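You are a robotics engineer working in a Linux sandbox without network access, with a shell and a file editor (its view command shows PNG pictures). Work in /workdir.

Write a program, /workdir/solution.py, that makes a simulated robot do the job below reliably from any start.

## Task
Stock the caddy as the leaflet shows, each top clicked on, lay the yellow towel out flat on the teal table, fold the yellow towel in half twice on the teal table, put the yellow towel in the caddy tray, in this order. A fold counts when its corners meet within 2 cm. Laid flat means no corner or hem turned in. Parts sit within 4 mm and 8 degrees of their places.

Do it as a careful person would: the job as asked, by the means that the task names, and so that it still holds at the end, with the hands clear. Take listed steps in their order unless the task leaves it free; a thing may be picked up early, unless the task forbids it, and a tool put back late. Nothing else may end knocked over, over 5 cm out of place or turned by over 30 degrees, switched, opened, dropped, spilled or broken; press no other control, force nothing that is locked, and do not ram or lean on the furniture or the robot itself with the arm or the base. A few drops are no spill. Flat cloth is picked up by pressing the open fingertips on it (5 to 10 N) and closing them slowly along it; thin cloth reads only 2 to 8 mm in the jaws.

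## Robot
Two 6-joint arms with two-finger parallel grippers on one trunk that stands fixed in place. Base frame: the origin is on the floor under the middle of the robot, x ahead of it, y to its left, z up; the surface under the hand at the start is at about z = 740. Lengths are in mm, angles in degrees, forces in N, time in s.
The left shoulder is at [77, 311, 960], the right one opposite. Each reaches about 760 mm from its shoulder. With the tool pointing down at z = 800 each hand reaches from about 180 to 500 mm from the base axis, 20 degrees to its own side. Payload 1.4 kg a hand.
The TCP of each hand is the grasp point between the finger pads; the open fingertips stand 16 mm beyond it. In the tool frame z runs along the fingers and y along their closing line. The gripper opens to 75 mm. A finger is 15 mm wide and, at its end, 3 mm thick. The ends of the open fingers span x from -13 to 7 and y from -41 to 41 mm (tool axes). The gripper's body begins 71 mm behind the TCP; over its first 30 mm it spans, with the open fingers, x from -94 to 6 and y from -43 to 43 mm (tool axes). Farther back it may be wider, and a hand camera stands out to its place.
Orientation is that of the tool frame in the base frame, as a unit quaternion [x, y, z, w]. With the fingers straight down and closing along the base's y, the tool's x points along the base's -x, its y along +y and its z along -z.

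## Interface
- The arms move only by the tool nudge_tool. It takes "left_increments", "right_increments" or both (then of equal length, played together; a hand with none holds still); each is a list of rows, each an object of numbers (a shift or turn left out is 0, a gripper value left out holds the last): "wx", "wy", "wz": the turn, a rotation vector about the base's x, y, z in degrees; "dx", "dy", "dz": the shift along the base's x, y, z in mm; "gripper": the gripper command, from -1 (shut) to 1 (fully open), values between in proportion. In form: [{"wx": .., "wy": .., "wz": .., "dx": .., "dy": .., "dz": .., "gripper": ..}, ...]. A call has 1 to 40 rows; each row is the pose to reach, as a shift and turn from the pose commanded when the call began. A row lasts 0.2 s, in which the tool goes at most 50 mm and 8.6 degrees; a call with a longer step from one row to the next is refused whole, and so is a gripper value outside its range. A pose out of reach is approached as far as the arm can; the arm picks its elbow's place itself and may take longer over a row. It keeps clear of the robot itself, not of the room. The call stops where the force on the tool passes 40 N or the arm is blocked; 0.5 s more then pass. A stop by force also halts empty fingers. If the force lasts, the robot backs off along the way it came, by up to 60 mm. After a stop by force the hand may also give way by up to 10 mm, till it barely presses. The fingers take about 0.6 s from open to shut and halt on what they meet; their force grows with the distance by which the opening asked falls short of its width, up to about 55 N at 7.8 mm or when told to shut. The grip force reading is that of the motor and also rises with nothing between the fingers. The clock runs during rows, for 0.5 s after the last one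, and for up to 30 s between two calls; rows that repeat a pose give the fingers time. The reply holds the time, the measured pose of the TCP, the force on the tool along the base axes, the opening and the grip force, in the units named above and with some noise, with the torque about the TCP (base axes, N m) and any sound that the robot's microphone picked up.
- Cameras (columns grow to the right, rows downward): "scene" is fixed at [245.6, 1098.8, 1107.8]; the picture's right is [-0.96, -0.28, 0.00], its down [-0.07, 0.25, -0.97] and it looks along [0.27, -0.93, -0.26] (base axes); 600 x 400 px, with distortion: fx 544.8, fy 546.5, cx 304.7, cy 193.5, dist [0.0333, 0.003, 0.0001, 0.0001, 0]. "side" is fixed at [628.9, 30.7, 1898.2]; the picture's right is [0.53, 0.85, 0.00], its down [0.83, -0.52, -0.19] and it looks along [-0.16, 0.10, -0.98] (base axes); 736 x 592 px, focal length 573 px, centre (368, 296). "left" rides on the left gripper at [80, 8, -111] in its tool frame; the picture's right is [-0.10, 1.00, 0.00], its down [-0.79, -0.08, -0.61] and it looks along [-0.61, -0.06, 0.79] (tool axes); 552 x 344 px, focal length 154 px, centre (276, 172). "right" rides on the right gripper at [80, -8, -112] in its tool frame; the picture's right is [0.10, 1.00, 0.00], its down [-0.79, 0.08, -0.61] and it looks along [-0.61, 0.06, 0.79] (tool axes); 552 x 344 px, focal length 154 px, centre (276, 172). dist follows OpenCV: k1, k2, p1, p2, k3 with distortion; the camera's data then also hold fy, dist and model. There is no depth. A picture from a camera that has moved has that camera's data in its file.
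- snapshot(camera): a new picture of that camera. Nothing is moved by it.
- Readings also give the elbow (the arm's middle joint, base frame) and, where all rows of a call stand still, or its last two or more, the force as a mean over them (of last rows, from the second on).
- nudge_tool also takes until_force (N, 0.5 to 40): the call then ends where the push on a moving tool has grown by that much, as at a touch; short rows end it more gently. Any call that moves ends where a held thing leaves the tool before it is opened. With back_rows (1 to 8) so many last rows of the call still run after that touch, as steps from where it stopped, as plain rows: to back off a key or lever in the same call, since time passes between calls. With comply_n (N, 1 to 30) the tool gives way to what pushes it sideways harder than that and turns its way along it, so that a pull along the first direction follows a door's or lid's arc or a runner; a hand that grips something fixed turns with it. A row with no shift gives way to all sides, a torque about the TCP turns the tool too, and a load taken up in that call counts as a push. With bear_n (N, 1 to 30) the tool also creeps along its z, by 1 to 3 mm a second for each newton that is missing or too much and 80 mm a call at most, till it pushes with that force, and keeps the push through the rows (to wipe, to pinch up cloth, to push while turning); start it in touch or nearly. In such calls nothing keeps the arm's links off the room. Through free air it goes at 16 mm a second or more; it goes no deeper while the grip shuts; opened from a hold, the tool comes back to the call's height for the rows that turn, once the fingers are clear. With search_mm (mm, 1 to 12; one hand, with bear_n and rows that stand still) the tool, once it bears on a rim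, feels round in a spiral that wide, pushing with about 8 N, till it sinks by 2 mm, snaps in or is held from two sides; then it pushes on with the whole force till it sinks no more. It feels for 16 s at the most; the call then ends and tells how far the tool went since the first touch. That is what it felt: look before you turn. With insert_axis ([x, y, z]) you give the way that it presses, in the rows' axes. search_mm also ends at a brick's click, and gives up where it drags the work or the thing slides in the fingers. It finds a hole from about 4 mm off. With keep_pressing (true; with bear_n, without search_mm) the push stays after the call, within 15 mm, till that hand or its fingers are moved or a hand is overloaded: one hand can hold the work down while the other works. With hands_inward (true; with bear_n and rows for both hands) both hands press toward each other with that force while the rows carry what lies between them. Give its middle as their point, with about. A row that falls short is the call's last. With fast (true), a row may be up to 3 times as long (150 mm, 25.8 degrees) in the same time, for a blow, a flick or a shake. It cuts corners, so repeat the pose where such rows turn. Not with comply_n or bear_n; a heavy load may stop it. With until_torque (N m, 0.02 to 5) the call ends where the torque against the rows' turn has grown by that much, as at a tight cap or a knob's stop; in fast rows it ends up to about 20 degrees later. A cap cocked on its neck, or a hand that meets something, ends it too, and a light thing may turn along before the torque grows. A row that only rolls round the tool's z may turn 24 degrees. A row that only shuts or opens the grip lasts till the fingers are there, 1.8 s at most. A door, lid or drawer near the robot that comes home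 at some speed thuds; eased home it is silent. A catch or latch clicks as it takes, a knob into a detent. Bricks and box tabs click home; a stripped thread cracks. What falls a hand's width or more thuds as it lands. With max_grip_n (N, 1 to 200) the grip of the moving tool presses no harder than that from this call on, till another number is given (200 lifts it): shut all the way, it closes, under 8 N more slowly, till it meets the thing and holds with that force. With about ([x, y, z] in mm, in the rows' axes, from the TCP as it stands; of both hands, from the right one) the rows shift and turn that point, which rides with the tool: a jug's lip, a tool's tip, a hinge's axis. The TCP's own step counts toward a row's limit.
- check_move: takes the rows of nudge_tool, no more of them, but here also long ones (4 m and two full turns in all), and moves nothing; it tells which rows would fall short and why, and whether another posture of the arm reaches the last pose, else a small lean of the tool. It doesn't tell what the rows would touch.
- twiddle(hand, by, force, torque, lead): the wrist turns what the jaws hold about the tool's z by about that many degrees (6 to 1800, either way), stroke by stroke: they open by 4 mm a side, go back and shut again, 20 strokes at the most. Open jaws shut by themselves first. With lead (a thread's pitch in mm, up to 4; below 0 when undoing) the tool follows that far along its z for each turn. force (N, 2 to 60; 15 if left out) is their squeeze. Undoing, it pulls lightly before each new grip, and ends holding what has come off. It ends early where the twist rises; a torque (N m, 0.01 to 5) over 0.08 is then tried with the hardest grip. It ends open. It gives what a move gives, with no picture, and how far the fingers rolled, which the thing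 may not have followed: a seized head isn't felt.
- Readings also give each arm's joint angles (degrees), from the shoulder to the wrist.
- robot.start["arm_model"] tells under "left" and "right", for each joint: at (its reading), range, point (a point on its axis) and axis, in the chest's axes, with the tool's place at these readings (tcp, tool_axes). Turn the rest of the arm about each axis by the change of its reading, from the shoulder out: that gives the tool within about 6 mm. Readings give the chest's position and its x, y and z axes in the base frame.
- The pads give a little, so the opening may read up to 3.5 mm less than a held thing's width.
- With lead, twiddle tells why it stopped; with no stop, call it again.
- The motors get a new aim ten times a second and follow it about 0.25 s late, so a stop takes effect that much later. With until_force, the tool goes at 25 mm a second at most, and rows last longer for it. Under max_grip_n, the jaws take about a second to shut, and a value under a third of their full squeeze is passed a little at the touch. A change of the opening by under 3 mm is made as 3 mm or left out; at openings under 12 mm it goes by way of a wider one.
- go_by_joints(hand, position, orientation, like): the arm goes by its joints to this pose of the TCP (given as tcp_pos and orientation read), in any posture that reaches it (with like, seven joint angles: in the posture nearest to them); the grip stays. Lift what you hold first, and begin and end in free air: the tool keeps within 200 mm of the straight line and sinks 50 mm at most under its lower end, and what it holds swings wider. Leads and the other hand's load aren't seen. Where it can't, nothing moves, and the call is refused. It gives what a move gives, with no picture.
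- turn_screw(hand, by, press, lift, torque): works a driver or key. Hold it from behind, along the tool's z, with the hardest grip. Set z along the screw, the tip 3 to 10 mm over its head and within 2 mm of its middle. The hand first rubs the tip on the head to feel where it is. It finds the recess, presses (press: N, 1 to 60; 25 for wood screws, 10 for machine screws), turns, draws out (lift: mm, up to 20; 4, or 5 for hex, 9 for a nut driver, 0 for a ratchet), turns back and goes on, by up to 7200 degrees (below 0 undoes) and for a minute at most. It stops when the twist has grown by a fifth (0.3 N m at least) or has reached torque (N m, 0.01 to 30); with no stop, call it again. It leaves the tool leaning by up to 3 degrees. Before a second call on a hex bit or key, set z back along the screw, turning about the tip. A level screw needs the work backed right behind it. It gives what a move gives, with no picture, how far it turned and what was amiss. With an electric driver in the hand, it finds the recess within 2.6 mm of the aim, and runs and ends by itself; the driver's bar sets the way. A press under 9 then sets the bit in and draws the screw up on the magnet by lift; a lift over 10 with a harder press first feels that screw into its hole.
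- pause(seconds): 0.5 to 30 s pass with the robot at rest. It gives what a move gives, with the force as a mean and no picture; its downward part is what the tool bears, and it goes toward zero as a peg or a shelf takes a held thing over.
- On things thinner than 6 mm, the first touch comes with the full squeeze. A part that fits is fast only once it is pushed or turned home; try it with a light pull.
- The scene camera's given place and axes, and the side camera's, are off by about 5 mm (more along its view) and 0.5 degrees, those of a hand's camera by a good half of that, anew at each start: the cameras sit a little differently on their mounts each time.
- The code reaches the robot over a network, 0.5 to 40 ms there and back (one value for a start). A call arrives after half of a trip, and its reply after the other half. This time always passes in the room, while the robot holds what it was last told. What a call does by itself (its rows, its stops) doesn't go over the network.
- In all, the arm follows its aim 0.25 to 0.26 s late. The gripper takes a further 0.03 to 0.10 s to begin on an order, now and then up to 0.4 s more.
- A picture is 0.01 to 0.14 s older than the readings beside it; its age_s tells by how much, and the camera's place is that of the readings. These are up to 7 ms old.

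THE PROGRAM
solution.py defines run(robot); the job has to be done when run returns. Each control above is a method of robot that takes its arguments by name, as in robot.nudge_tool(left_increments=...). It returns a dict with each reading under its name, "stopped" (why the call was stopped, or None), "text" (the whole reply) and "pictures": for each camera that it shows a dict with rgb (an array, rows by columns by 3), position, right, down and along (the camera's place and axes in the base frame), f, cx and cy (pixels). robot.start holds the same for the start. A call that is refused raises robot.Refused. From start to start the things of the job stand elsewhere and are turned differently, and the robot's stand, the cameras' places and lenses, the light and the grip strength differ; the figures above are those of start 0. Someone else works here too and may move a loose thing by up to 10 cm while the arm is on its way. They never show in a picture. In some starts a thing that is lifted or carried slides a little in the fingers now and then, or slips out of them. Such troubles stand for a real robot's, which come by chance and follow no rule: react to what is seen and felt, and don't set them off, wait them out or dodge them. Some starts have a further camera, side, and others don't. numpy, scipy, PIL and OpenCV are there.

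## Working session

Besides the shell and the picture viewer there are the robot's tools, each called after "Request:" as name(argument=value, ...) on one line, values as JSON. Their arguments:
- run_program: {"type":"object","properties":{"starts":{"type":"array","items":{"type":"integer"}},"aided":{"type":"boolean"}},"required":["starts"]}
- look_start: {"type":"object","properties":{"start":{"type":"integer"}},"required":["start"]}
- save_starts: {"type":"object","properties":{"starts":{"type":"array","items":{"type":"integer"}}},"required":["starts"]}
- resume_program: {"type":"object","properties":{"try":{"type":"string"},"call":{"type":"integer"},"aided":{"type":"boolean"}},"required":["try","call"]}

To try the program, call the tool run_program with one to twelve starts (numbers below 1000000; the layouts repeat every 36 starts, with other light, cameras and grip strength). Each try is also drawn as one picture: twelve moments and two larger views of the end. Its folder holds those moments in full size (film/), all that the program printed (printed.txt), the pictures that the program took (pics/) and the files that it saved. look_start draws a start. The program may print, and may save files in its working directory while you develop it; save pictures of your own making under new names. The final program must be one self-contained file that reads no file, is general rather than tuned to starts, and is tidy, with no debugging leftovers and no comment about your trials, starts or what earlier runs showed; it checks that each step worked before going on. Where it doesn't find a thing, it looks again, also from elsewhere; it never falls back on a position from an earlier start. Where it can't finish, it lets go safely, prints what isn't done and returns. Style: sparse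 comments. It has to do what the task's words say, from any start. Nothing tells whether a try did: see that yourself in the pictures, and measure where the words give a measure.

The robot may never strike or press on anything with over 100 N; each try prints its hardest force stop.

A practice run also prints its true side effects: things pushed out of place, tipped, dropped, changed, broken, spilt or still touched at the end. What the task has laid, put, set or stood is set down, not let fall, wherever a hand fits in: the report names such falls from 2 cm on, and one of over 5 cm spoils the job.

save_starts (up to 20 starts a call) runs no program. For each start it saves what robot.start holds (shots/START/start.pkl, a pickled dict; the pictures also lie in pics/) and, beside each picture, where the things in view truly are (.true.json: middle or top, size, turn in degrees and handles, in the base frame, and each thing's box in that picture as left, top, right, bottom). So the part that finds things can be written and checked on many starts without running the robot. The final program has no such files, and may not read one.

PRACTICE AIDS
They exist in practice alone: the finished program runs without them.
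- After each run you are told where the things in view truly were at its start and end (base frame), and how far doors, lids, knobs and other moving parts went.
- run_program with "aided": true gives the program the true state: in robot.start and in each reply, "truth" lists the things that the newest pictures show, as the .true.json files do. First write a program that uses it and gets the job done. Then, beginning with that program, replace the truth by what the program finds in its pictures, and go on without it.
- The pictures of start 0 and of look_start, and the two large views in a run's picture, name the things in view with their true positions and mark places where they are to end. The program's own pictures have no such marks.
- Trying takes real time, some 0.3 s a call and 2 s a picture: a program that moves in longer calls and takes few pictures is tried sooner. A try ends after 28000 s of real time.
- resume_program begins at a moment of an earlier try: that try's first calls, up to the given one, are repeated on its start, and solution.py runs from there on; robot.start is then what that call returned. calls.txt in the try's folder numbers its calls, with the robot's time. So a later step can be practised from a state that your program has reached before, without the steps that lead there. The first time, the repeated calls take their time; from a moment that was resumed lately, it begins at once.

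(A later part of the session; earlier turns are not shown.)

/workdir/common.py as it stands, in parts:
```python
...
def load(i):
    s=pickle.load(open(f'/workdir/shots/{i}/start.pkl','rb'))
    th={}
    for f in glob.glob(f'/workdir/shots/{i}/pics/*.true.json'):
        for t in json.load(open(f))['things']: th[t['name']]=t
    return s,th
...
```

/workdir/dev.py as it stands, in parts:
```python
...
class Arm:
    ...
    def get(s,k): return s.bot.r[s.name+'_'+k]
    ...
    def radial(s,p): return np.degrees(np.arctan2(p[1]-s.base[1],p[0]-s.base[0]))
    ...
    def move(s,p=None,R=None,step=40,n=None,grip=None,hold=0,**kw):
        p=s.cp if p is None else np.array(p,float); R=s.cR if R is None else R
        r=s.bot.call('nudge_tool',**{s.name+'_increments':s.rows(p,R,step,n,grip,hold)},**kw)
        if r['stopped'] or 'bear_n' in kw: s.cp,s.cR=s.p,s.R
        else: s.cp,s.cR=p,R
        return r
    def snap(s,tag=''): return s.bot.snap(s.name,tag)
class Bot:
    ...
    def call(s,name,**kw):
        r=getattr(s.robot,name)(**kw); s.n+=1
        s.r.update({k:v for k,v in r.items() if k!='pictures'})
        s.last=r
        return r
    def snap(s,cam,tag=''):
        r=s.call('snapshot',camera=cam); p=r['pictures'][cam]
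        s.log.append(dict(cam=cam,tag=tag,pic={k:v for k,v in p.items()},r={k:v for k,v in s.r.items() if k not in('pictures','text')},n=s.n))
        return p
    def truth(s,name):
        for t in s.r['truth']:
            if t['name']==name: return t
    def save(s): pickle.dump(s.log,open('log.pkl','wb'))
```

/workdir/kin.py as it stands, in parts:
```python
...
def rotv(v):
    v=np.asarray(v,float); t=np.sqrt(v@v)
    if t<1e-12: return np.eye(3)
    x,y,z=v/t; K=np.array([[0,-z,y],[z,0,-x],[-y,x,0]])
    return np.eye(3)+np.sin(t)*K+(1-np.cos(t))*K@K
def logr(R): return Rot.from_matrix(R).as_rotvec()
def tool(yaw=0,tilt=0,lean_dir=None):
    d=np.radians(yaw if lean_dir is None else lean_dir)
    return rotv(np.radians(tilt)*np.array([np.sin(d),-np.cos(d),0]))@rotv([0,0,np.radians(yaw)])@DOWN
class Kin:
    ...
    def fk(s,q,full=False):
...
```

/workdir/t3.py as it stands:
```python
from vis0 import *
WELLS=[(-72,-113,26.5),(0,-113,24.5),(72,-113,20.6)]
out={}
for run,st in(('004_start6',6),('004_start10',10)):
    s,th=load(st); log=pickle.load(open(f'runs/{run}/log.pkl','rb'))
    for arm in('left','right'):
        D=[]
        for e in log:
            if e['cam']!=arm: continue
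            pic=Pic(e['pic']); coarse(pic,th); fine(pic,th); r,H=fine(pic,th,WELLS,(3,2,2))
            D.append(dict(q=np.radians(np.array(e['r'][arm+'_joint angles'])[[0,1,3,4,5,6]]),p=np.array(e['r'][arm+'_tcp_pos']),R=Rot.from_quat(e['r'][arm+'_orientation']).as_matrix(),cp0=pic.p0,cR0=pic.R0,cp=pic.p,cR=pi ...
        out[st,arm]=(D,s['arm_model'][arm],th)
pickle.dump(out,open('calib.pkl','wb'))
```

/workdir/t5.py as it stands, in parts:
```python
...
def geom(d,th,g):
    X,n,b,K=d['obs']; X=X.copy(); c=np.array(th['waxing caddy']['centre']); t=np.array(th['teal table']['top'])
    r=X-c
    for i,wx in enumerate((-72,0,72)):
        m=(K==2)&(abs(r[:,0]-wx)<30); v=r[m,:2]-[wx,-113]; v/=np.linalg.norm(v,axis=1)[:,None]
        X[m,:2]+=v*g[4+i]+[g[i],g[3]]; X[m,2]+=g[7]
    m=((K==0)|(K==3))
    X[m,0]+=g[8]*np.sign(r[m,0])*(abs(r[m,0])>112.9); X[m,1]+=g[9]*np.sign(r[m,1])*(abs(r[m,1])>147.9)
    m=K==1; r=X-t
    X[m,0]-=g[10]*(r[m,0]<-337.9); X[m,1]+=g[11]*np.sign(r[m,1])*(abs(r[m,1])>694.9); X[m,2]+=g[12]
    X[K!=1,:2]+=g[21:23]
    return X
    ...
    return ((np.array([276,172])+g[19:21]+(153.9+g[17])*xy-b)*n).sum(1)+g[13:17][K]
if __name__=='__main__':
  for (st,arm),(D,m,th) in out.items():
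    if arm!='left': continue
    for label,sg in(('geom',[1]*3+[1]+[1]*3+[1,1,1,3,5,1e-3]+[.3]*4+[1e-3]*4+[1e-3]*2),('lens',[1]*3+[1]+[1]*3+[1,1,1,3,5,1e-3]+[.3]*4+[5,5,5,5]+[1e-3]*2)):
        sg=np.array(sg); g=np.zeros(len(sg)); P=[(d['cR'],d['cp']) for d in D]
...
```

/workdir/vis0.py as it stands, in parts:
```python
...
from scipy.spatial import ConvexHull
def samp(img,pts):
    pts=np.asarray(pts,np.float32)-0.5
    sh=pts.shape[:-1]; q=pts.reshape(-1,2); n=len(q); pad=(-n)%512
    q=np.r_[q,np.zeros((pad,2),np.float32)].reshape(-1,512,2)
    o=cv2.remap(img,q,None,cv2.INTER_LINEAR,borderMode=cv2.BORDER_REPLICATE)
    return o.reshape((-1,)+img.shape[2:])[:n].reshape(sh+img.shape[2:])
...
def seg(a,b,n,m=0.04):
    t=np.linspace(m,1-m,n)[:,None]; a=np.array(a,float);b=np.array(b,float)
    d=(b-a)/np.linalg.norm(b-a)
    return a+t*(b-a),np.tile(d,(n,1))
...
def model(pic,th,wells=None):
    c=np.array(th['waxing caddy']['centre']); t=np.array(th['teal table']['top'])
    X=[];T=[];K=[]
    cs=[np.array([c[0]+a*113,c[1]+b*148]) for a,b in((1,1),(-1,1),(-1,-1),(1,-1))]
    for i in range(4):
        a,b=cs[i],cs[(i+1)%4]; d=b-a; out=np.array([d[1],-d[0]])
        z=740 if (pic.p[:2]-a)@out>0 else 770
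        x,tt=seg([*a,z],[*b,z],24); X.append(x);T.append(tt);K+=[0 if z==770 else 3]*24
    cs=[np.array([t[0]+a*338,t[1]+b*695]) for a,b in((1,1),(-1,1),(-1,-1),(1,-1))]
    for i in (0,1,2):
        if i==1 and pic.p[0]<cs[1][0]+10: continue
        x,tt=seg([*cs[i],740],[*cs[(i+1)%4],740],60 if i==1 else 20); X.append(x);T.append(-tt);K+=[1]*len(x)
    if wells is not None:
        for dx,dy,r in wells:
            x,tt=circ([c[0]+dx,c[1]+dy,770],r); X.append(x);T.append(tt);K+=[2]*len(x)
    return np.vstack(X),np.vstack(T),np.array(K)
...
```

View /workdir/v/a.png

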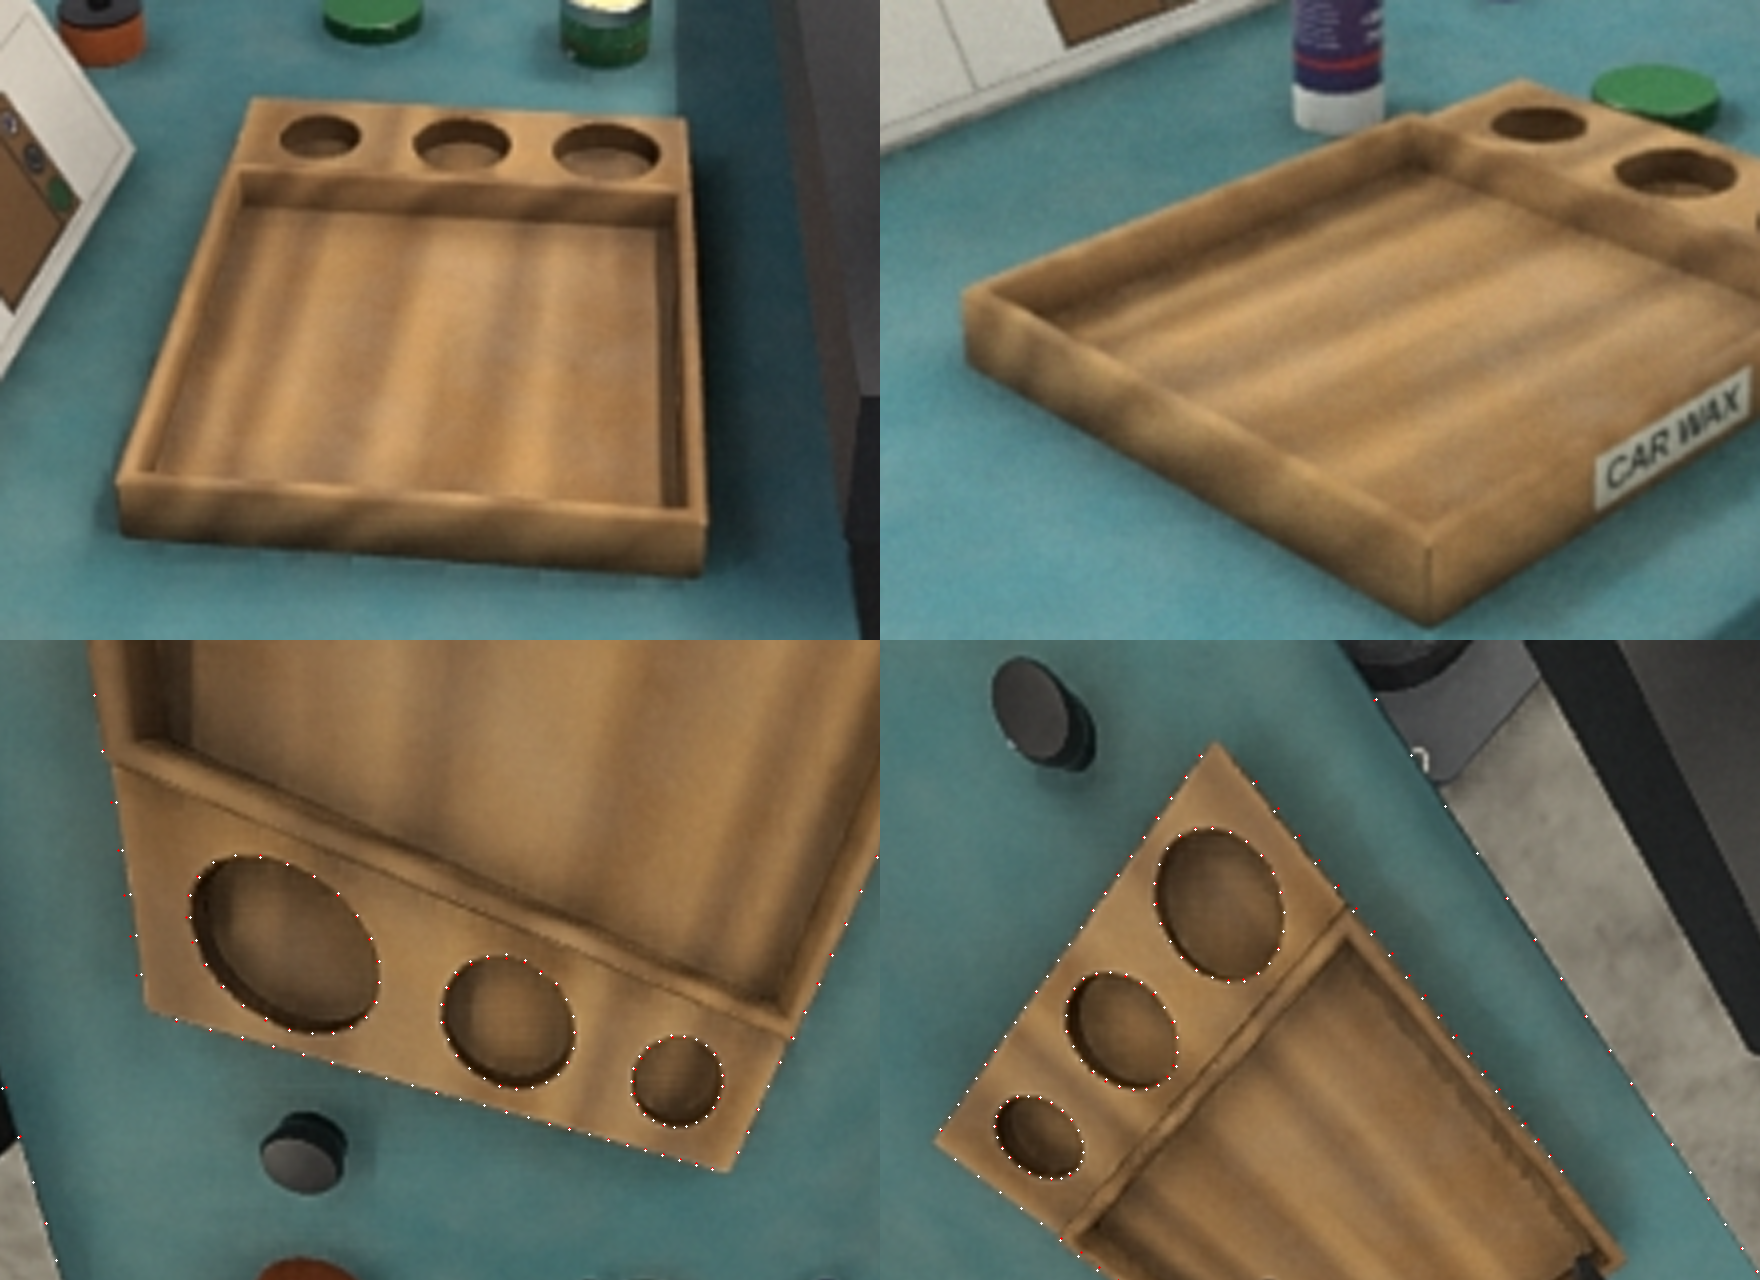

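```bash
cd /workdir; python3 - <<'E'
import re
s=open('vis0.py').read()
old=s[s.index("    cs=[np.array([c[0]+a*113"):s.index("    cs=[np.array([t[0]+a*338")]
new='''    for a,b,top,n in (((113,148),(-113,148),770,24),((-113,148),(-113,-72),770,20),((-113,-84),(-113,-148),ZB,8),((-113,-148),(113,-148),ZB,24),((113,-148),(113,-84),ZB,8),((113,-72),(113,148),770,20)):
        a=c[:2]+a;b=c[:2]+b; d=b-a; out=np.array([d[1],-d[0]])
        z=740 if (pic.p[:2]-a)@out>0 else top
        x,tt=seg([*a,z],[*b,z],n); X.append(x);T.append(tt);K+=[0 if z>740 else 3]*n
'''
s=s.replace(old,new).replace("c[1]+dy,770]","c[1]+dy,ZB]").replace("def samp(","ZB=764\ndef samp(")
open('vis0.py','w').write(s)
s=open('t5.py').read()
s=s.replace("    m=((K==0)|(K==3))\n","    X[(K==0)&(X[:,2]<769),2]+=g[7]\n    m=((K==0)|(K==3))\n").replace("[1,1,1,3,5,1e-3]+[.3]*4+[1e-3]*4","[5,1e-3,1e-3,1e-3,1e-3,1e-3]+[.3]*4+[1e-3]*4").replace("[1,1,1,3,5,1e-3]+[.3]*4+[5,5,5,5]","[5,1e-3,1e-3,2,2,1e-3]+[.3]*4+[5,5,5,5]").replace("[:14]","[:0]")
open('t5.py','w').write(s)
E
sed -i 's/WELLS=.*/WELLS=[(-72,-113,27),(0,-113,25),(72,-113,21)]/' t3.py; python3 t3.py; python3 t5.py; python3 t4.py | grep -v back | awk 'NR<5||NR>30'
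```

```text
6 left geom med 0.122 w1x -0.05 w2x -0.21 w3x -0.14 wy 0.42 r1 0.12 r2 0.11 r3 0.08 wz 1.73 hx 0.00 hy -0.00 tnear 0.00 tside 0.00 tz 0.00 b0 -0.01 b1 -1.32 b2 -0.24 b3 -0.64 f -0.00 k1 0.00 cx 0.00 cy 0.00 cadx 0.00 cady -0.00
6 left lens med 0.112 w1x -0.18 w2x -0.22 w3x 0.02 wy 0.07 r1 0.17 r2 0.18 r3 0.15 wz 1.58 hx 0.00 hy -0.00 tnear 1.67 tside 4.91 tz 0.00 b0 0.18 b1 -0.15 b2 -0.26 b3 -0.54 f -0.32 k1 0.05 cx -0.07 cy -0.16 cadx 0.00 cady 0.00
10 left geom med 0.115 w1x -0.03 w2x -0.11 w3x 0.02 wy 0.10 r1 0.08 r2 0.08 r3 0.04 wz 1.34 hx -0.00 hy -0.00 tnear 0.00 tside 0.00 tz 0.00 b0 0.04 b1 -1.58 b2 -0.11 b3 -0.48 f -0.00 k1 0.00 cx -0.00 cy 0.00 cadx 0.00 cady -0.00
10 left lens med 0.102 w1x -0.02 w2x -0.04 w3x 0.08 wy 0.00 r1 0.12 r2 0.12 r3 0.06 wz 1.29 hx -0.00 hy 0.00 tnear 2.12 tside 5.50 tz 0.00 b0 0.10 b1 -0.01 b2 -0.13 b3 -0.49 f -0.07 k1 0.04 cx -0.09 cy -0.15 cadx 0.00 cady 0.00
6 left mount [  79.64    7.69 -111.26] [0.28 0.29 0.16] fk err [0.22 0.17 0.19]
   offs med px 0.46 off [-0.03 -0.72  1.16 -1.59 -0.2   1.43] mount [ 2.06  2.47 -8.   -0.57  0.26  0.08] flex [-0.    0.05  0.    0.    0.    0.  ] play [ 0. -0.  0.  0.  0.  0.]
   flex med px 0.44 off [-0.04 -2.69  1.5  -1.93 -0.23  1.38] mount [-0.13  2.45 -4.84 -0.02  0.24  0.03] flex [ 0.    0.13  0.09  0.25  1.53 -0.64] play [-0. -0.  0.  0. -0. -0.]
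   play med px 0.44 off [-0.04 -2.48  1.37 -2.   -0.25  1.37] mount [-0.25  2.42 -5.14  0.    0.27  0.03] flex [-0.    0.13  0.1   0.1   1.73 -0.04] play [ 0.   -0.15  0.12  0.07 -0.03 -0.12]
6 right mount [  81.61   -7.82 -112.03] [0.23 0.42 0.32] fk err [0.23 0.19 0.16]
   offs med px 0.43 off [ 0.59  0.72 -0.02 -2.77  0.3   1.17] mount [ 2.19  0.97 -5.44 -0.54 -0.58 -0.82] flex [-0.  0. -0. -0.  0.  0.] play [-0.  0. -0.  0.  0.  0.]
   flex med px 0.42 off [ 0.46  0.94  0.65 -2.54  0.32  1.02] mount [ 2.76  1.38 -5.67 -0.55 -0.48 -0.88] flex [-0.    0.   -0.19  0.1   0.32 13.2 ] play [0. 0. 0. 0. 0. 0.]
   play med px 0.40 off [ 0.4   1.12  0.83 -1.91  0.39  0.83] mount [ 3.64  1.91 -3.51 -0.76 -0.49 -0.9 ] flex [-0.   -0.01 -0.37  0.37  0.16  0.04] play [0.   0.1  0.08 0.04 0.09 1.19]
10 left mount [  80.33    7.53 -111.47] [0.28 0.28 0.12] fk err [0.22 0.21 0.24]
   offs med px 1.11 off [-0.93  5.03 -3.31  2.46  0.26  3.66] mount [  7.21  -2.05 -12.78   0.97  -0.08   0.21] flex [-0.   -0.18  0.    0.   -0.   -0.  ] play [ 0.    0.   -0.    0.04 -0.   -0.  ]
   flex med px 1.05 off [-1.05  5.5  -3.51  3.6   0.02  3.67] mount [ 7.99 -1.81 -8.68  0.22  0.04  0.4 ] flex [-0.   -0.21 -0.13  0.8  -3.39  7.04] play [-0.  0. -0.  0. -0.  0.]
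   play med px 0.90 off [-0.97  4.48 -4.34  3.5   0.04  3.51] mount [ 6.67 -1.14 -7.    0.24  0.08  0.23] flex [-0.   -0.19  0.15  0.2  -0.73 -0.02] play [-0.    0.17 -0.17  0.17 -0.41  0.32]
10 right mount [  79.98   -6.48 -111.77] [0.33 0.23 0.27] fk err [0.22 0.16 0.33]
   offs med px 0.35 off [-0.7   1.05 -0.51  1.75 -0.83 -1.21] mount [ -0.62 -11.18  -1.88  -0.33   0.71   0.29] flex [-0. -0.  0.  0. -0. -0.] play [ 0.  0. -0.  0. -0. -0.]
   flex med px 0.33 off [-0.61  1.35 -0.44  1.82 -0.63 -1.02] mount [  0.81 -10.9    0.7   -0.39   0.84   0.44] flex [ 0.   -0.03 -0.09  0.52  0.17 -0.18] play [ 0.  0. -0.  0. -0. -0.]
   play med px 0.32 off [-0.63  0.63 -0.65  1.67 -0.75 -1.15] mount [ -0.68 -10.2    0.76  -0.31   0.56   0.42] flex [ 0.    0.    0.04  0.36  1.7  -0.02] play [-0.    0.07 -0.07  0.09 -0.19 -0.42]
```

```bash
cd /workdir; sed -i 's/^ZB=764/ZB=765.5/; s/t\[0\]+a\*338,t\[1\]+b\*695/t[0]+a*340,t[1]+b*700/' vis0.py; sed -i 's/WELLS=.*/WELLS=[(-72,-113,27.2),(0,-113,25.2),(72,-113,21.2)]/' t3.py; python3 t3.py; cat > t7.py <<'E'
from vis0 import *
from scipy.optimize import least_squares
np.set_printoptions(precision=2,suppress=True,linewidth=200)
out=pickle.load(open('calib.pkl','rb'))
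for key in ((10,'left'),(6,'left')):
    D,m,th=out[key]
    K=Kin(m,np.array([0,0,960.]))
    D=sorted(D,key=lambda d:d['q'][0])
    for d in D:
        if d['tag']: continue
        dR=d['cR']@d['cR0'].T
        tcp=d['cp']+dR@(d['p']-d['cp0'])
        a=np.radians(0)-d['q'][0]; Z=rotv([0,0,a])
        print(np.degrees(d['q']).round(),'dTCP(rad)',Z.T@(tcp-d['p']),'rot(rad)',Z.T@np.degrees(logr(dR)),'rot(tool)',d['R'].T@np.degrees(logr(dR)),'%.2f'%np.median(abs(d['r'])),len(d['r']))
E
python3 t7.py;  python3 t4.py | grep -v '^      '
```

```text
[-21.   3. 106.  73.  89.  29.] dTCP(rad) [-3.14 -8.24  5.26] rot(rad) [0.12 2.99 4.24] rot(tool) [-1.37  2.59 -4.27] 0.10 168
[-18.  20. 101.  57.  90.  -0.] dTCP(rad) [-7.45 -5.21  5.28] rot(rad) [-0.1  3.2  4.4] rot(tool) [-0.05  3.18 -4.41] 0.10 158
[-17.  10. 110.  52.  84.  25.] dTCP(rad) [-6.29 -6.68  3.15] rot(rad) [-0.48  3.75  4.33] rot(tool) [-1.55  2.86 -4.74] 0.09 150
[-16.  15.  93.  54.  81.  -3.] dTCP(rad) [-8.86 -3.32 -0.67] rot(rad) [-1.17  4.15  4.3 ] rot(tool) [-0.08  3.38 -5.06] 0.12 108
[-11.  15. 103.  66.  91.   0.] dTCP(rad) [-5.25 -3.46  7.3 ] rot(rad) [0.53 2.69 4.17] rot(tool) [-0.23  2.75 -4.16] 0.11 141
[-11.  14.  92.  67.  88. -15.] dTCP(rad) [-7.96 -1.57  3.24] rot(rad) [-0.24  3.43  4.41] rot(tool) [ 0.5   3.3  -4.48] 0.10 156
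[ -9. -16. 131.  49.  87.  21.] dTCP(rad) [-7.61 -3.63  0.86] rot(rad) [-1.11  3.38  4.46] rot(tool) [-1.22  2.85 -4.78] 0.16 115
[-7. 25. 74. 69. 97. 30.] dTCP(rad) [-5.37 -5.88  1.55] rot(rad) [-0.86  2.53  4.24] rot(tool) [-1.57  2.63 -3.97] 0.08 102
[-4. 22. 78. 69. 85. -2.] dTCP(rad) [-7.43  0.75  2.94] rot(rad) [-0.38  3.72  4.75] rot(tool) [-0.43  3.3  -5.05] 0.12 131
[ -3.   6. 100.  78.  90.  -0.] dTCP(rad) [-4.8   0.05  6.67] rot(rad) [0.52 2.71 4.47] rot(tool) [-0.22  2.7  -4.5 ] 0.16 146
[ 5. 28. 91. 62. 91.  0.] dTCP(rad) [-6.58  1.85  7.47] rot(rad) [0.51 3.06 4.69] rot(tool) [-0.44  3.11 -4.66] 0.09 133
[ 8. 46. 57. 82. 88. -0.] dTCP(rad) [-4.69  3.06  8.09] rot(rad) [0.82 3.12 4.56] rot(tool) [-0.43  2.97 -4.71] 0.13 129
[ 10.   0. 121.  54.  93.  37.] dTCP(rad) [-4.97  0.25  3.7 ] rot(rad) [-0.07  2.65  4.53] rot(tool) [-1.94  2.12 -4.39] 0.17 128
[ 15.  10. 104.  47.  93. -50.] dTCP(rad) [-10.22  11.38  -0.56] rot(rad) [-0.94  3.1   4.53] rot(tool) [ 2.21  2.62 -4.39] 0.16 165
[ 18.  19.  92.  57. 102. -48.] dTCP(rad) [-9.38 11.1   2.89] rot(rad) [-0.54  2.43  4.68] rot(tool) [ 2.15  2.57 -4.1 ] 0.12 166
[19. 14. 88. 68. 94.  1.] dTCP(rad) [-8.46  4.58  2.97] rot(rad) [-0.19  3.06  4.36] rot(tool) [-0.64  3.34 -4.1 ] 0.10 169
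[ 19.  40.  68.  72.  90. -46.] dTCP(rad) [-9.39 12.51  7.48] rot(rad) [0.54 2.91 4.64] rot(tool) [ 1.72  2.42 -4.63] 0.17 150
[20. 30. 80. 70. 90.  0.] dTCP(rad) [-7.45  4.77  6.46] rot(rad) [0.61 3.29 4.24] rot(tool) [-0.62  3.28 -4.25] 0.10 150
[22. 16. 99. 48. 88. -1.] dTCP(rad) [-10.48   6.62   0.93] rot(rad) [-0.61  3.65  4.56] rot(tool) [-0.66  3.54 -4.63] 0.16 119
[ 22. -17. 131.  55. 101. -37.] dTCP(rad) [-11.25  10.53   2.51] rot(rad) [-0.56  2.24  4.32] rot(tool) [ 1.59  2.57 -3.86] 0.13 100
[ 26.  -3. 114.  47.  80.  20.] dTCP(rad) [-9.1   4.98 -0.78] rot(rad) [-0.78  4.21  4.21] rot(tool) [-1.91  2.94 -4.88] 0.22 153
[ 27.  32.  63.  80.  89. -36.] dTCP(rad) [-11.01  13.13   5.35] rot(rad) [0.08 3.15 4.61] rot(tool) [ 1.42  2.75 -4.64] 0.10 122
[ 28.   4. 115.  58.  90.   0.] dTCP(rad) [-9.98  7.39  5.21] rot(rad) [0.53 3.08 4.53] rot(tool) [-0.75  3.09 -4.5 ] 0.09 102
[29. 13. 96. 60. 99.  3.] dTCP(rad) [-10.31   6.66   2.02] rot(rad) [-0.25  2.68  4.34] rot(tool) [-0.78  3.26 -3.86] 0.14 158
[ 30.   1. 107.  67.  96. -19.] dTCP(rad) [-10.55  10.37   4.5 ] rot(rad) [0.1  2.94 4.55] rot(tool) [ 0.57  3.42 -4.17] 0.17 166
[ 32. -11. 115.  51.  89.  -0.] dTCP(rad) [-10.92   8.66  -2.94] rot(rad) [-1.12  3.65  4.52] rot(tool) [-0.86  3.55 -4.66] 0.13 126
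[ -4. -11. 116.  59.  88.  -1.] dTCP(rad) [-3.51  3.6   7.39] rot(rad) [-0.54 -1.73  1.46] rot(tool) [ 0.1  -1.8  -1.48] 0.17 169
[-1. 13. 96. 53. 81. -2.] dTCP(rad) [-3.33  3.89  7.49] rot(rad) [-0.45 -1.36  1.3 ] rot(tool) [-0.05 -1.56 -1.15] 0.13 120
[ -0.  17. 104.  56.  90.  -0.] dTCP(rad) [-1.57  2.94  6.94] rot(rad) [-0.2  -1.77  1.44] rot(tool) [ 0.12 -1.77 -1.45] 0.19 152
[  2.  10. 110.  51.  84.  26.] dTCP(rad) [-3.36  3.12  7.1 ] rot(rad) [-0.22 -1.44  1.39] rot(tool) [ 0.69 -1.42 -1.25] 0.17 143
[  4.   2. 108.  72.  90.  29.] dTCP(rad) [-1.69  2.68  5.97] rot(rad) [ 0.05 -1.73  1.52] rot(tool) [ 0.85 -1.52 -1.51] 0.25 164
[  7.  12.  94.  66.  89. -15.] dTCP(rad) [-1.32  2.4   7.28] rot(rad) [-0.3  -1.62  1.43] rot(tool) [-0.33 -1.63 -1.42] 0.13 173
[ 7. 25. 74. 69. 98. 30.] dTCP(rad) [-4.16  0.79  7.41] rot(rad) [-0.45 -1.73  1.24] rot(tool) [ 0.94 -1.24 -1.53] 0.12 89
[ 10.  15. 103.  66.  91.   0.] dTCP(rad) [-0.77  1.78  5.92] rot(rad) [ 0.12 -1.96  1.33] rot(tool) [ 0.   -1.93 -1.37] 0.10 143
[ 14.  24.  75.  70.  86. -18.] dTCP(rad) [-0.79  1.6   7.24] rot(rad) [-0.29 -1.18  1.37] rot(tool) [-0.39 -1.23 -1.3 ] 0.16 166
[ 18.  18.  92.  65.  94. -18.] dTCP(rad) [-0.96  1.55  6.7 ] rot(rad) [-0.32 -1.56  1.47] rot(tool) [-0.27 -1.45 -1.59] 0.18 178
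[ 20.  -2. 133.  22.  80.  -3.] dTCP(rad) [-4.5   4.01  8.02] rot(rad) [-0.57 -1.2   1.54] rot(tool) [-0.28 -1.46 -1.39] 0.16 172
[21. 10. 95. 79. 90.  1.] dTCP(rad) [-0.27  0.12  5.22] rot(rad) [ 0.2  -1.84  1.49] rot(tool) [-0.07 -1.84 -1.5 ] 0.15 226
[21. 33. 84. 64. 91.  0.] dTCP(rad) [-1.6   2.16  6.06] rot(rad) [ 0.1  -1.62  1.62] rot(tool) [-0.06 -1.59 -1.65] 0.18 154
[ 21. -11. 127.  48.  88.  -1.] dTCP(rad) [-3.55  1.19  7.36] rot(rad) [-0.33 -1.61  1.37] rot(tool) [-0.1  -1.65 -1.36] 0.17 165
[ 29.  15.  97.  48.  93. -51.] dTCP(rad) [-3.55  1.59  8.38] rot(rad) [-1.05 -1.96  1.4 ] rot(tool) [-1.12 -1.57 -1.79] 0.23 138
[ 31.  25.  84.  59. 101. -49.] dTCP(rad) [-2.41  0.41  7.76] rot(rad) [-0.87 -2.09  1.43] rot(tool) [-0.96 -1.54 -1.97] 0.18 145
[34. 24. 75. 71. 94.  1.] dTCP(rad) [-0.7  -0.63  6.7 ] rot(rad) [-0.23 -1.05  1.34] rot(tool) [ 0.01 -0.95 -1.43] 0.13 157
[34. 26. 84. 53. 89. -0.] dTCP(rad) [-2.15  0.61  7.1 ] rot(rad) [-0.39 -0.92  1.39] rot(tool) [-0.03 -0.95 -1.42] 0.14 109
[ 36.  11. 110.  55.  93.   2.] dTCP(rad) [-2.29  0.08  5.99] rot(rad) [-0.03 -1.6   1.62] rot(tool) [-0.05 -1.51 -1.7 ] 0.19 159
[ 38.  36.  70.  73.  90. -54.] dTCP(rad) [ 0.41 -0.46  5.43] rot(rad) [-0.43 -1.56  1.51] rot(tool) [-1.04 -1.24 -1.51] 0.19 126
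[40. 11. 99. 48. 81. 22.] dTCP(rad) [-2.92 -0.8   7.47] rot(rad) [-0.23 -0.46  1.39] rot(tool) [-0.03 -0.73 -1.29] 0.18 145
[42. 24. 81. 64. 99.  3.] dTCP(rad) [-0.97 -1.78  6.79] rot(rad) [-0.39 -1.12  1.26] rot(tool) [ 0.17 -0.9  -1.47] 0.15 138
[ 44. -10. 126.  53. 100. -39.] dTCP(rad) [-1.52 -1.29  7.51] rot(rad) [-0.56 -2.01  1.38] rot(tool) [-0.88 -1.5  -1.81] 0.24 134
[ 44.  16. 101.  60.  90.  -0.] dTCP(rad) [-1.24  0.06  6.46] rot(rad) [-0.   -1.19  1.63] rot(tool) [-0.07 -1.19 -1.63] 0.21 162
[ 46.  11.  95.  67.  96. -20.] dTCP(rad) [-2.13 -1.25  6.3 ] rot(rad) [-0.35 -1.86  1.46] rot(tool) [-0.43 -1.64 -1.68] 0.16 137
[ 46.   2. 103.  50.  89.  -0.] dTCP(rad) [-2.98 -0.54  7.29] rot(rad) [-0.34 -1.06  1.47] rot(tool) [-0.32 -1.08 -1.46] 0.16 112
6 left mount [  79.64    7.69 -111.26] [0.28 0.29 0.16] fk err [0.22 0.17 0.19]
   offs med px 0.42 off [-0.01 -0.71  0.92 -1.32 -0.24  1.33] mount [ 2.67  1.93 -8.32 -0.63  0.35  0.1 ] flex [-0.    0.05  0.    0.    0.    0.  ] play [ 0. -0.  0.  0.  0.  0.]
   flex med px 0.40 off [ 0.   -2.29  1.35 -1.6  -0.23  1.33] mount [ 1.05  2.13 -5.93 -0.14  0.3   0.04] flex [-0.    0.11  0.04  0.22  1.59 -0.66] play [-0. -0.  0.  0. -0. -0.]
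   play med px 0.39 off [ 0.   -2.11  1.29 -1.68 -0.26  1.3 ] mount [ 0.88  2.08 -6.36 -0.12  0.34  0.03] flex [-0.    0.11  0.04  0.1   1.59 -0.04] play [ 0.   -0.14  0.11  0.05 -0.01 -0.09]
6 right mount [  81.61   -7.82 -112.03] [0.23 0.42 0.32] fk err [0.23 0.19 0.16]
   offs med px 0.47 off [ 0.4   0.47 -0.04 -2.42  0.14  1.61] mount [ 2.03  1.95 -5.27 -0.6  -0.5  -1.35] flex [-0.  0. -0. -0.  0.  0.] play [ 0.  0. -0. -0.  0.  0.]
   flex med px 0.44 off [ 0.24  1.38  0.37 -2.31  0.25  1.27] mount [ 2.98  2.21 -8.97 -0.65 -0.32 -1.26] flex [ 0.   -0.01 -0.18 -0.22 -0.01 19.71] play [-0.  0.  0.  0.  0.  0.]
   play med px 0.41 off [ 0.17  1.39  0.52 -1.76  0.28  1.02] mount [ 3.71  2.73 -6.54 -0.85 -0.37 -1.24] flex [-0.   -0.02 -0.32  0.08 -0.04  0.07] play [0.   0.12 0.05 0.02 0.09 1.48]
10 left mount [  80.33    7.53 -111.47] [0.28 0.28 0.12] fk err [0.22 0.21 0.24]
   offs med px 1.05 off [-0.95  5.39 -3.81  2.95  0.25  3.66] mount [  8.27  -1.93 -12.51   0.73  -0.1    0.2 ] flex [-0.   -0.21  0.    0.   -0.   -0.  ] play [-0.    0.   -0.    0.03 -0.   -0.  ]
   flex med px 1.07 off [-1.04  5.66 -3.89  3.97  0.02  3.67] mount [ 8.66 -1.69 -8.47  0.16  0.02  0.37] flex [ 0.   -0.23 -0.13  0.77 -2.93  4.04] play [-0.  0. -0.  0. -0.  0.]
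   play med px 0.89 off [-0.93  4.81 -4.68  3.92  0.06  3.55] mount [ 7.94 -1.09 -6.88  0.11  0.06  0.19] flex [-0.   -0.21  0.12  0.22 -0.54  0.01] play [ 0.    0.17 -0.17  0.17 -0.38  0.22]
10 right mount [  79.98   -6.48 -111.77] [0.33 0.23 0.27] fk err [0.22 0.16 0.33]
   offs med px 0.34 off [-0.74  0.79 -0.47  1.83 -0.91 -1.26] mount [-0.52 -9.9  -3.4  -0.03  0.52  0.32] flex [ 0. -0.  0.  0. -0. -0.] play [ 0.  0. -0.  0. -0. -0.]
   flex med px 0.31 off [-0.77  0.59 -0.36  1.72 -0.94 -1.27] mount [-0.2  -9.45 -1.55 -0.01  0.49  0.39] flex [ 0.    0.   -0.01  0.35  0.12 -0.14] play [-0.  0. -0.  0. -0. -0.]
   play med px 0.31 off [-0.78  0.2  -0.63  1.59 -1.05 -1.33] mount [-1.11 -9.38 -1.76  0.07  0.35  0.35] flex [ 0.    0.02  0.09  0.18  0.71 -0.02] play [-0.    0.02 -0.06  0.12 -0.08 -0.29]
```

```bash
cd /workdir; cat > t4.py <<'E'
from vis0 import *
from scipy.optimize import least_squares
np.set_printoptions(precision=2,suppress=True,linewidth=200)
out=pickle.load(open('calib.pkl','rb'))
for (st,arm),(D,m,th) in out.items():
    K=Kin(m,np.array([0,0,960.])); print(st,arm)
    for i,d in enumerate(D):
        p,R,P,A=K.fk(d['q'],True)
        com=[(P[1]+P[2])/2,(P[2]+P[3])/2,(P[3]+P[4])/2,P[5],p+R@np.array([-35,0,-100])]
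        ms=[1.4,1.0,0.4,0.4,0.9]
        tau=np.array([sum(ms[k]*9.81e-3*np.cross(com[k]-P[j],[0,0,-1])@A[j] for k in range(5) if k+1>=j) for j in range(6)])
        d.update(P=P,A=A,tau=tau,fp=p,fR=R)
        d['dir']=np.zeros(6)
        if i and not d['tag']: d['dir']=np.sign(d['q']-D[i-1]['q'])
    D=[d for d in D if not d['tag']]
    def pose(d,x):
        dq=np.radians(x[:6]+x[12:18]*d['tau']+x[18:24]*d['dir']+x[29:35]*(d['q']-K.at))
        p,R=K.fk(d['q']+dq); dR=R@d['fR'].T
        B=rotv(np.radians([x[27],x[28],0]))
        return B@dR@d['cR0']@rotv(np.radians(x[9:12])), K.pt[0]+B@(p+dR@(d['cp0']-d['fp'])+R@x[6:9]-K.pt[0])+x[24:27]
    def pix(d,x):
        R,p=pose(d,x); X,n,b,k=d['obs']; c=(X-p)@R
        return ((np.array([276,172])+153.9*c[:,:2]/c[:,2:]-b)*n).sum(1)
    z=1e-3
    for name,fl,pl,bt,sc in(('offs',z,z,z,z),('flex',.3,z,z,z),('play',.3,.3,z,z),('btilt',.3,.3,2,z),('scale',.3,.3,2,1)):
        sg=np.array([3]*6+[4]*3+[.5]*3+[fl]*6+[pl]*6+[20]*3+[bt]*2+[sc]*6)
        f=lambda x: np.concatenate([pix(d,x)[::3] for d in D]+[0.5*x/sg])
        r=least_squares(f,np.zeros(len(sg)),loss='soft_l1',f_scale=0.5,x_scale=sg,max_nfev=15); x=r.x
        print('  ',name,'med px %.3f'%np.median(abs(r.fun[:-len(sg)])),'off',x[:6],'mount',x[6:12],'base',x[24:29],*(['flex',x[12:18]] if fl>z else []),*(['play',x[18:24]] if pl>z else []),*(['sc',x[29:]] if sc>z else []))
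E
time python3 t4.py
```

```text
6 left
   offs med px 0.300 off [-0.05  0.08 -0.16 -1.04 -0.5   1.33] mount [ 1.89  1.17 -8.81 -0.34  0.5   0.21] base [-3.82  2.84 -1.7   0.   -0.  ]
   flex med px 0.280 off [ 0.01 -1.11  0.88 -1.58 -0.43  1.32] mount [ 0.97  1.38 -3.06 -0.07  0.47  0.1 ] base [-3.23  2.64  3.92  0.   -0.  ] flex [ 0.    0.06 -0.03  0.51  1.44 -0.03]
   play med px 0.251 off [-0.01 -0.98  0.9  -1.65 -0.44  1.34] mount [ 0.8   1.38 -3.7  -0.09  0.47  0.14] base [-3.66  2.69  3.78  0.   -0.  ] flex [ 0.    0.06 -0.04  0.47  0.94 -0.02] play [-0.1   0.   -0.   -0.   -0.04 -0.03]
   btilt med px 0.235 off [-0.   -0.14  0.41 -1.61 -0.44  1.43] mount [ 0.84  2.61 -2.47 -0.09  0.26  0.09] base [-5.31  2.52  4.05  0.05 -0.59] flex [-0.    0.04 -0.01  0.5   1.22 -0.13] play [-0.09  0.   -0.   -0.01 -0.05 -0.04]
   scale med px 0.235 off [ 0.   -0.05  0.96 -1.79 -0.47  1.5 ] mount [ 0.58  2.67 -2.75 -0.15  0.27  0.09] base [-5.25  2.46  4.47  0.06 -0.65] flex [-0.    0.04 -0.07  0.53  0.18 -0.01] play [-0.09  0.    0.   -0.   -0.05 -0.06] sc [ 0.04 -0.22 -0.17 -0.04 -0.68  0.11]
6 right
   offs med px 0.360 off [ 0.06  0.84 -0.13 -2.92  0.9   0.53] mount [ 2.01 -2.56 -3.33 -0.51 -0.28 -0.12] base [-8.03  4.84  3.32 -0.   -0.  ]
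   flex med px 0.365 off [ 0.03  0.24  0.15 -2.86  0.91  0.5 ] mount [ 1.66 -2.54 -4.12 -0.48 -0.25 -0.11] base [-7.35  5.6   1.41 -0.   -0.  ] flex [ 0.    0.02  0.   -0.16  0.09  0.07]
   play med px 0.326 off [ 0.22  0.05  0.7  -3.49  0.69  0.54] mount [-2.09 -1.66 -3.35 -0.13 -0.47 -0.23] base [-9.11  0.84  2.74 -0.   -0.  ] flex [-0.    0.04 -0.06  0.24  0.21  0.07] play [-0.11 -0.04  0.01  0.03 -0.04  0.03]
   btilt med px 0.293 off [ 0.1   0.91 -0.04 -3.6   0.43  0.49] mount [-0.72 -3.13 -1.52 -0.25 -0.26 -0.07] base [-11.6    1.58   6.94  -0.61  -0.7 ] flex [-0.    0.01  0.01  0.17  0.35  0.08] play [-0.09 -0.02  0.01 -0.   -0.06  0.03]
   scale med px 0.289 off [ 0.23  0.05 -1.24 -2.7   0.64  0.52] mount [-1.27 -2.4  -0.92 -0.18 -0.32 -0.13] base [-10.83  -0.26   4.35  -0.12  -0.88] flex [-0.    0.15  0.09  0.18  0.07  0.05] play [-0.1  -0.02  0.01  0.01 -0.06  0.08] sc [ 0.14 -0.32  0.63  0.22 -0.36 -0.23]
10 left
   offs med px 0.343 off [ 0.03 -0.25  1.13  2.61  0.62  4.26] mount [  8.25   0.4  -10.17  -0.05  -0.05  -0.31] base [18.73  1.63 -3.24 -0.   -0.  ]
   flex med px 0.291 off [ 0.02 -1.48  2.67  2.37  0.52  4.29] mount [ 6.8  -0.01 -6.75  0.17  0.02 -0.2 ] base [19.03  1.85 -1.04 -0.   -0.  ] flex [-0.    0.07 -0.18  0.59  0.25  0.63]
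   play med px 0.263 off [ 0.02 -1.27  2.57  2.58  0.5   4.31] mount [ 7.27 -0.06 -6.04  0.04  0.04 -0.19] base [18.7   1.99 -0.76 -0.   -0.  ] flex [-0.    0.07 -0.22  0.65  0.03  0.2 ] play [-0.09 -0.05  0.    0.   -0.03 -0.04]
   btilt med px 0.225 off [ 0.02 -0.12  1.25  2.37  0.51  4.15] mount [ 6.75 -0.2  -3.76  0.17  0.1  -0.34] base [15.86  2.4   1.19 -0.15 -0.84] flex [-0.    0.05 -0.03  0.63  0.7   0.05] play [-0.08 -0.04  0.01 -0.   -0.03 -0.03]
   scale med px 0.223 off [0.04 0.06 1.97 2.01 0.5  4.17] mount [ 6.79 -0.13 -3.43  0.12  0.09 -0.3 ] base [15.87  2.5   3.08 -0.16 -0.87] flex [ 0.    0.05 -0.1   0.76 -0.03  0.02] play [-0.08 -0.05  0.01  0.   -0.03 -0.03] sc [ 0.03 -0.33 -0.2   0.02 -0.59 -0.04]
10 right
   offs med px 0.315 off [-0.51  0.44 -0.46  2.22 -0.92 -1.22] mount [ 2.53 -5.66 -5.64 -0.08  0.27  0.39] base [ 6.61  0.55 -3.86 -0.   -0.  ]
   flex med px 0.304 off [-0.54 -1.76  0.32  2.36 -1.26 -1.24] mount [ 2.43 -3.45 -6.85  0.05 -0.03  0.07] base [11.54  3.28 -7.61  0.   -0.  ] flex [-0.    0.09  0.08 -0.16  0.31 -0.01]
   play med px 0.277 off [-0.54 -1.31  0.01  2.61 -1.47 -1.2 ] mount [ 1.96 -3.22 -6.91  0.23 -0.11 -0.01] base [10.39  0.79 -8.23 -0.   -0.  ] flex [-0.    0.09 -0.02 -0.08  0.35 -0.  ] play [-0.06  0.    0.06 -0.04 -0.03 -0.04]
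   btilt med px 0.266 off [-0.59 -0.79 -0.4   2.42 -1.54 -1.21] mount [ 1.45 -3.45 -6.35  0.31 -0.04  0.04] base [ 9.02 -0.26 -6.91 -0.02 -0.29] flex [ 0.    0.07  0.03 -0.03  0.41 -0.  ] play [-0.06 -0.01  0.04 -0.04 -0.04 -0.02]
   scale med px 0.271 off [-0.4  -0.4  -1.84  3.24 -1.23 -1.23] mount [ 0.27 -2.12 -3.38  0.47 -0.06  0.01] base [ 9.18 -2.91 -7.34  0.39 -0.25] flex [-0.    0.04  0.14  0.1   0.06 -0.  ] play [-0.05 -0.05 -0.01 -0.04 -0.05 -0.  ] sc [-0.16  0.97  0.71  0.17 -0.9  -0.05]
real	0m27.741s
user	0m49.027s
sys	0m0.044s
```

```bash
cd /workdir; cat >> dev.py <<'E'
def g_of(w): return float(np.clip(2*w/75-1,-1,1))
def pinch(b,arm,xy,yaw,width=45,tilt=0,force=7,z=740,log=print):
    R=tool(yaw,tilt,arm.radial(xy)); ax=R[:,2]
    tip=np.array([xy[0],xy[1],z]); p=tip-16*ax
    arm.move(p+[0,0,90],R,grip=g_of(width)); arm.move(p+[0,0,14],R,step=25)
    rows=[{'gripper':g_of(width)}]*8
    r=b.call('nudge_tool',**{arm.name+'_increments':rows},bear_n=force,insert_axis=[0,0,-1])
    log('press',r['stopped'],arm.p,arm.f,r['time'])
    rows=[{'gripper':g_of(w)} for w in np.linspace(width,0,10)]+[{'gripper':-1}]*2
    r=b.call('nudge_tool',**{arm.name+'_increments':rows},bear_n=force,insert_axis=[0,0,-1])
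    log('shut',r['stopped'],arm.p,arm.f,arm.w,arm.get('gripper_force'),r['time'])
    arm.cp,arm.cR=arm.p,R
E
cat > solution.py <<'E'
import sys; sys.path.insert(0,'/workdir')
from dev import *
def run(robot):
    b=Bot(robot); L,R=b.L,b.Rt
    f=open('out.txt','w')
    def log(*a): print(*a,'| real %.0f'%(time.time()-b.t0),file=f,flush=True)
    def look(tag):
        b.snap('scene',tag); b.snap('side',tag); log(tag,b.truth('yellow towel'),R.w)
    try:
        t=b.truth('yellow towel'); C=np.array(t['own_corners']); m=np.array(t['centre'])
        L.move([300,250,1000],tool(-50,10))
        c=C[3]; d=(m-c)[:2]; d/=np.linalg.norm(d); xy=c[:2]+22*d
        yaw=np.degrees(np.arctan2(d[1],d[0])); rad=R.radial(xy)
        yaw=rad+(yaw-rad+90)%180-90
        log('corner',c,yaw,rad)
        pinch(b,R,xy,yaw,35,15,log=log); R.snap('pinched'); look('pinched')
        R.move(R.cp+[0,0,100],step=20); R.snap('up100'); look('up100')
        r=R.move([400,-180,1190],tool(0,55),step=25); log(r['stopped'],R.p,R.f); b.call('pause',seconds=2)
        look('hang'); L.move([300,130,950],tool(-70,25)); L.snap('hang'); R.snap('hang')
        L.move([300,300,1000],tool(-50,10))
        R.move([480,-100,1190],tool(0,55),step=25)
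        R.move([480,-130,1130],tool(0,45),step=20); look('touch')
        R.move([400,-330,900],tool(-10,10),step=20); look('half')
        R.move([370,-520,790],tool(-20,0),step=20); look('down')
        R.move(R.cp-[0,0,25],step=10); R.move(grip=0,hold=3); R.move(R.cp+[0,0,120]); 
        R.move([300,-300,1000],tool(0,0),grip=1); look('laid'); R.snap('laid')
    finally: b.save()
E
cat > sheet.py <<'E'
import sys
from common import *
def sheet(run,cams=None,tags=None,cols=4,w=480,out='v/a.png',sl=slice(None)):
    log=pickle.load(open(f'runs/{run}/log.pkl','rb'))
    ims=[]
    for e in log:
        if cams and e['cam'] not in cams: continue
        if tags and not any(e['tag'].startswith(t) for t in tags): continue
        a=e['pic']['rgb']; k=min(w/a.shape[1],w*0.7/a.shape[0]); a=cv2.resize(a,None,fx=k,fy=k,interpolation=cv2.INTER_AREA if k<1 else cv2.INTER_CUBIC)
        im=np.zeros((int(w*.7)+1,w+1,3),np.uint8); im[:a.shape[0],:a.shape[1]]=a
        cv2.putText(im,f"{e['n']} {e['cam']} {e['tag']}",(4,14),0,0.5,(255,255,0),1,cv2.LINE_AA); ims.append(im)
    ims=ims[sl]
    while len(ims)%cols: ims.append(ims[0]*0)
    save(out,np.vstack([np.hstack(ims[i:i+cols]) for i in range(0,len(ims),cols)]))
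if __name__=='__main__': sheet(sys.argv[1])
E
```

```text
(no output)
```

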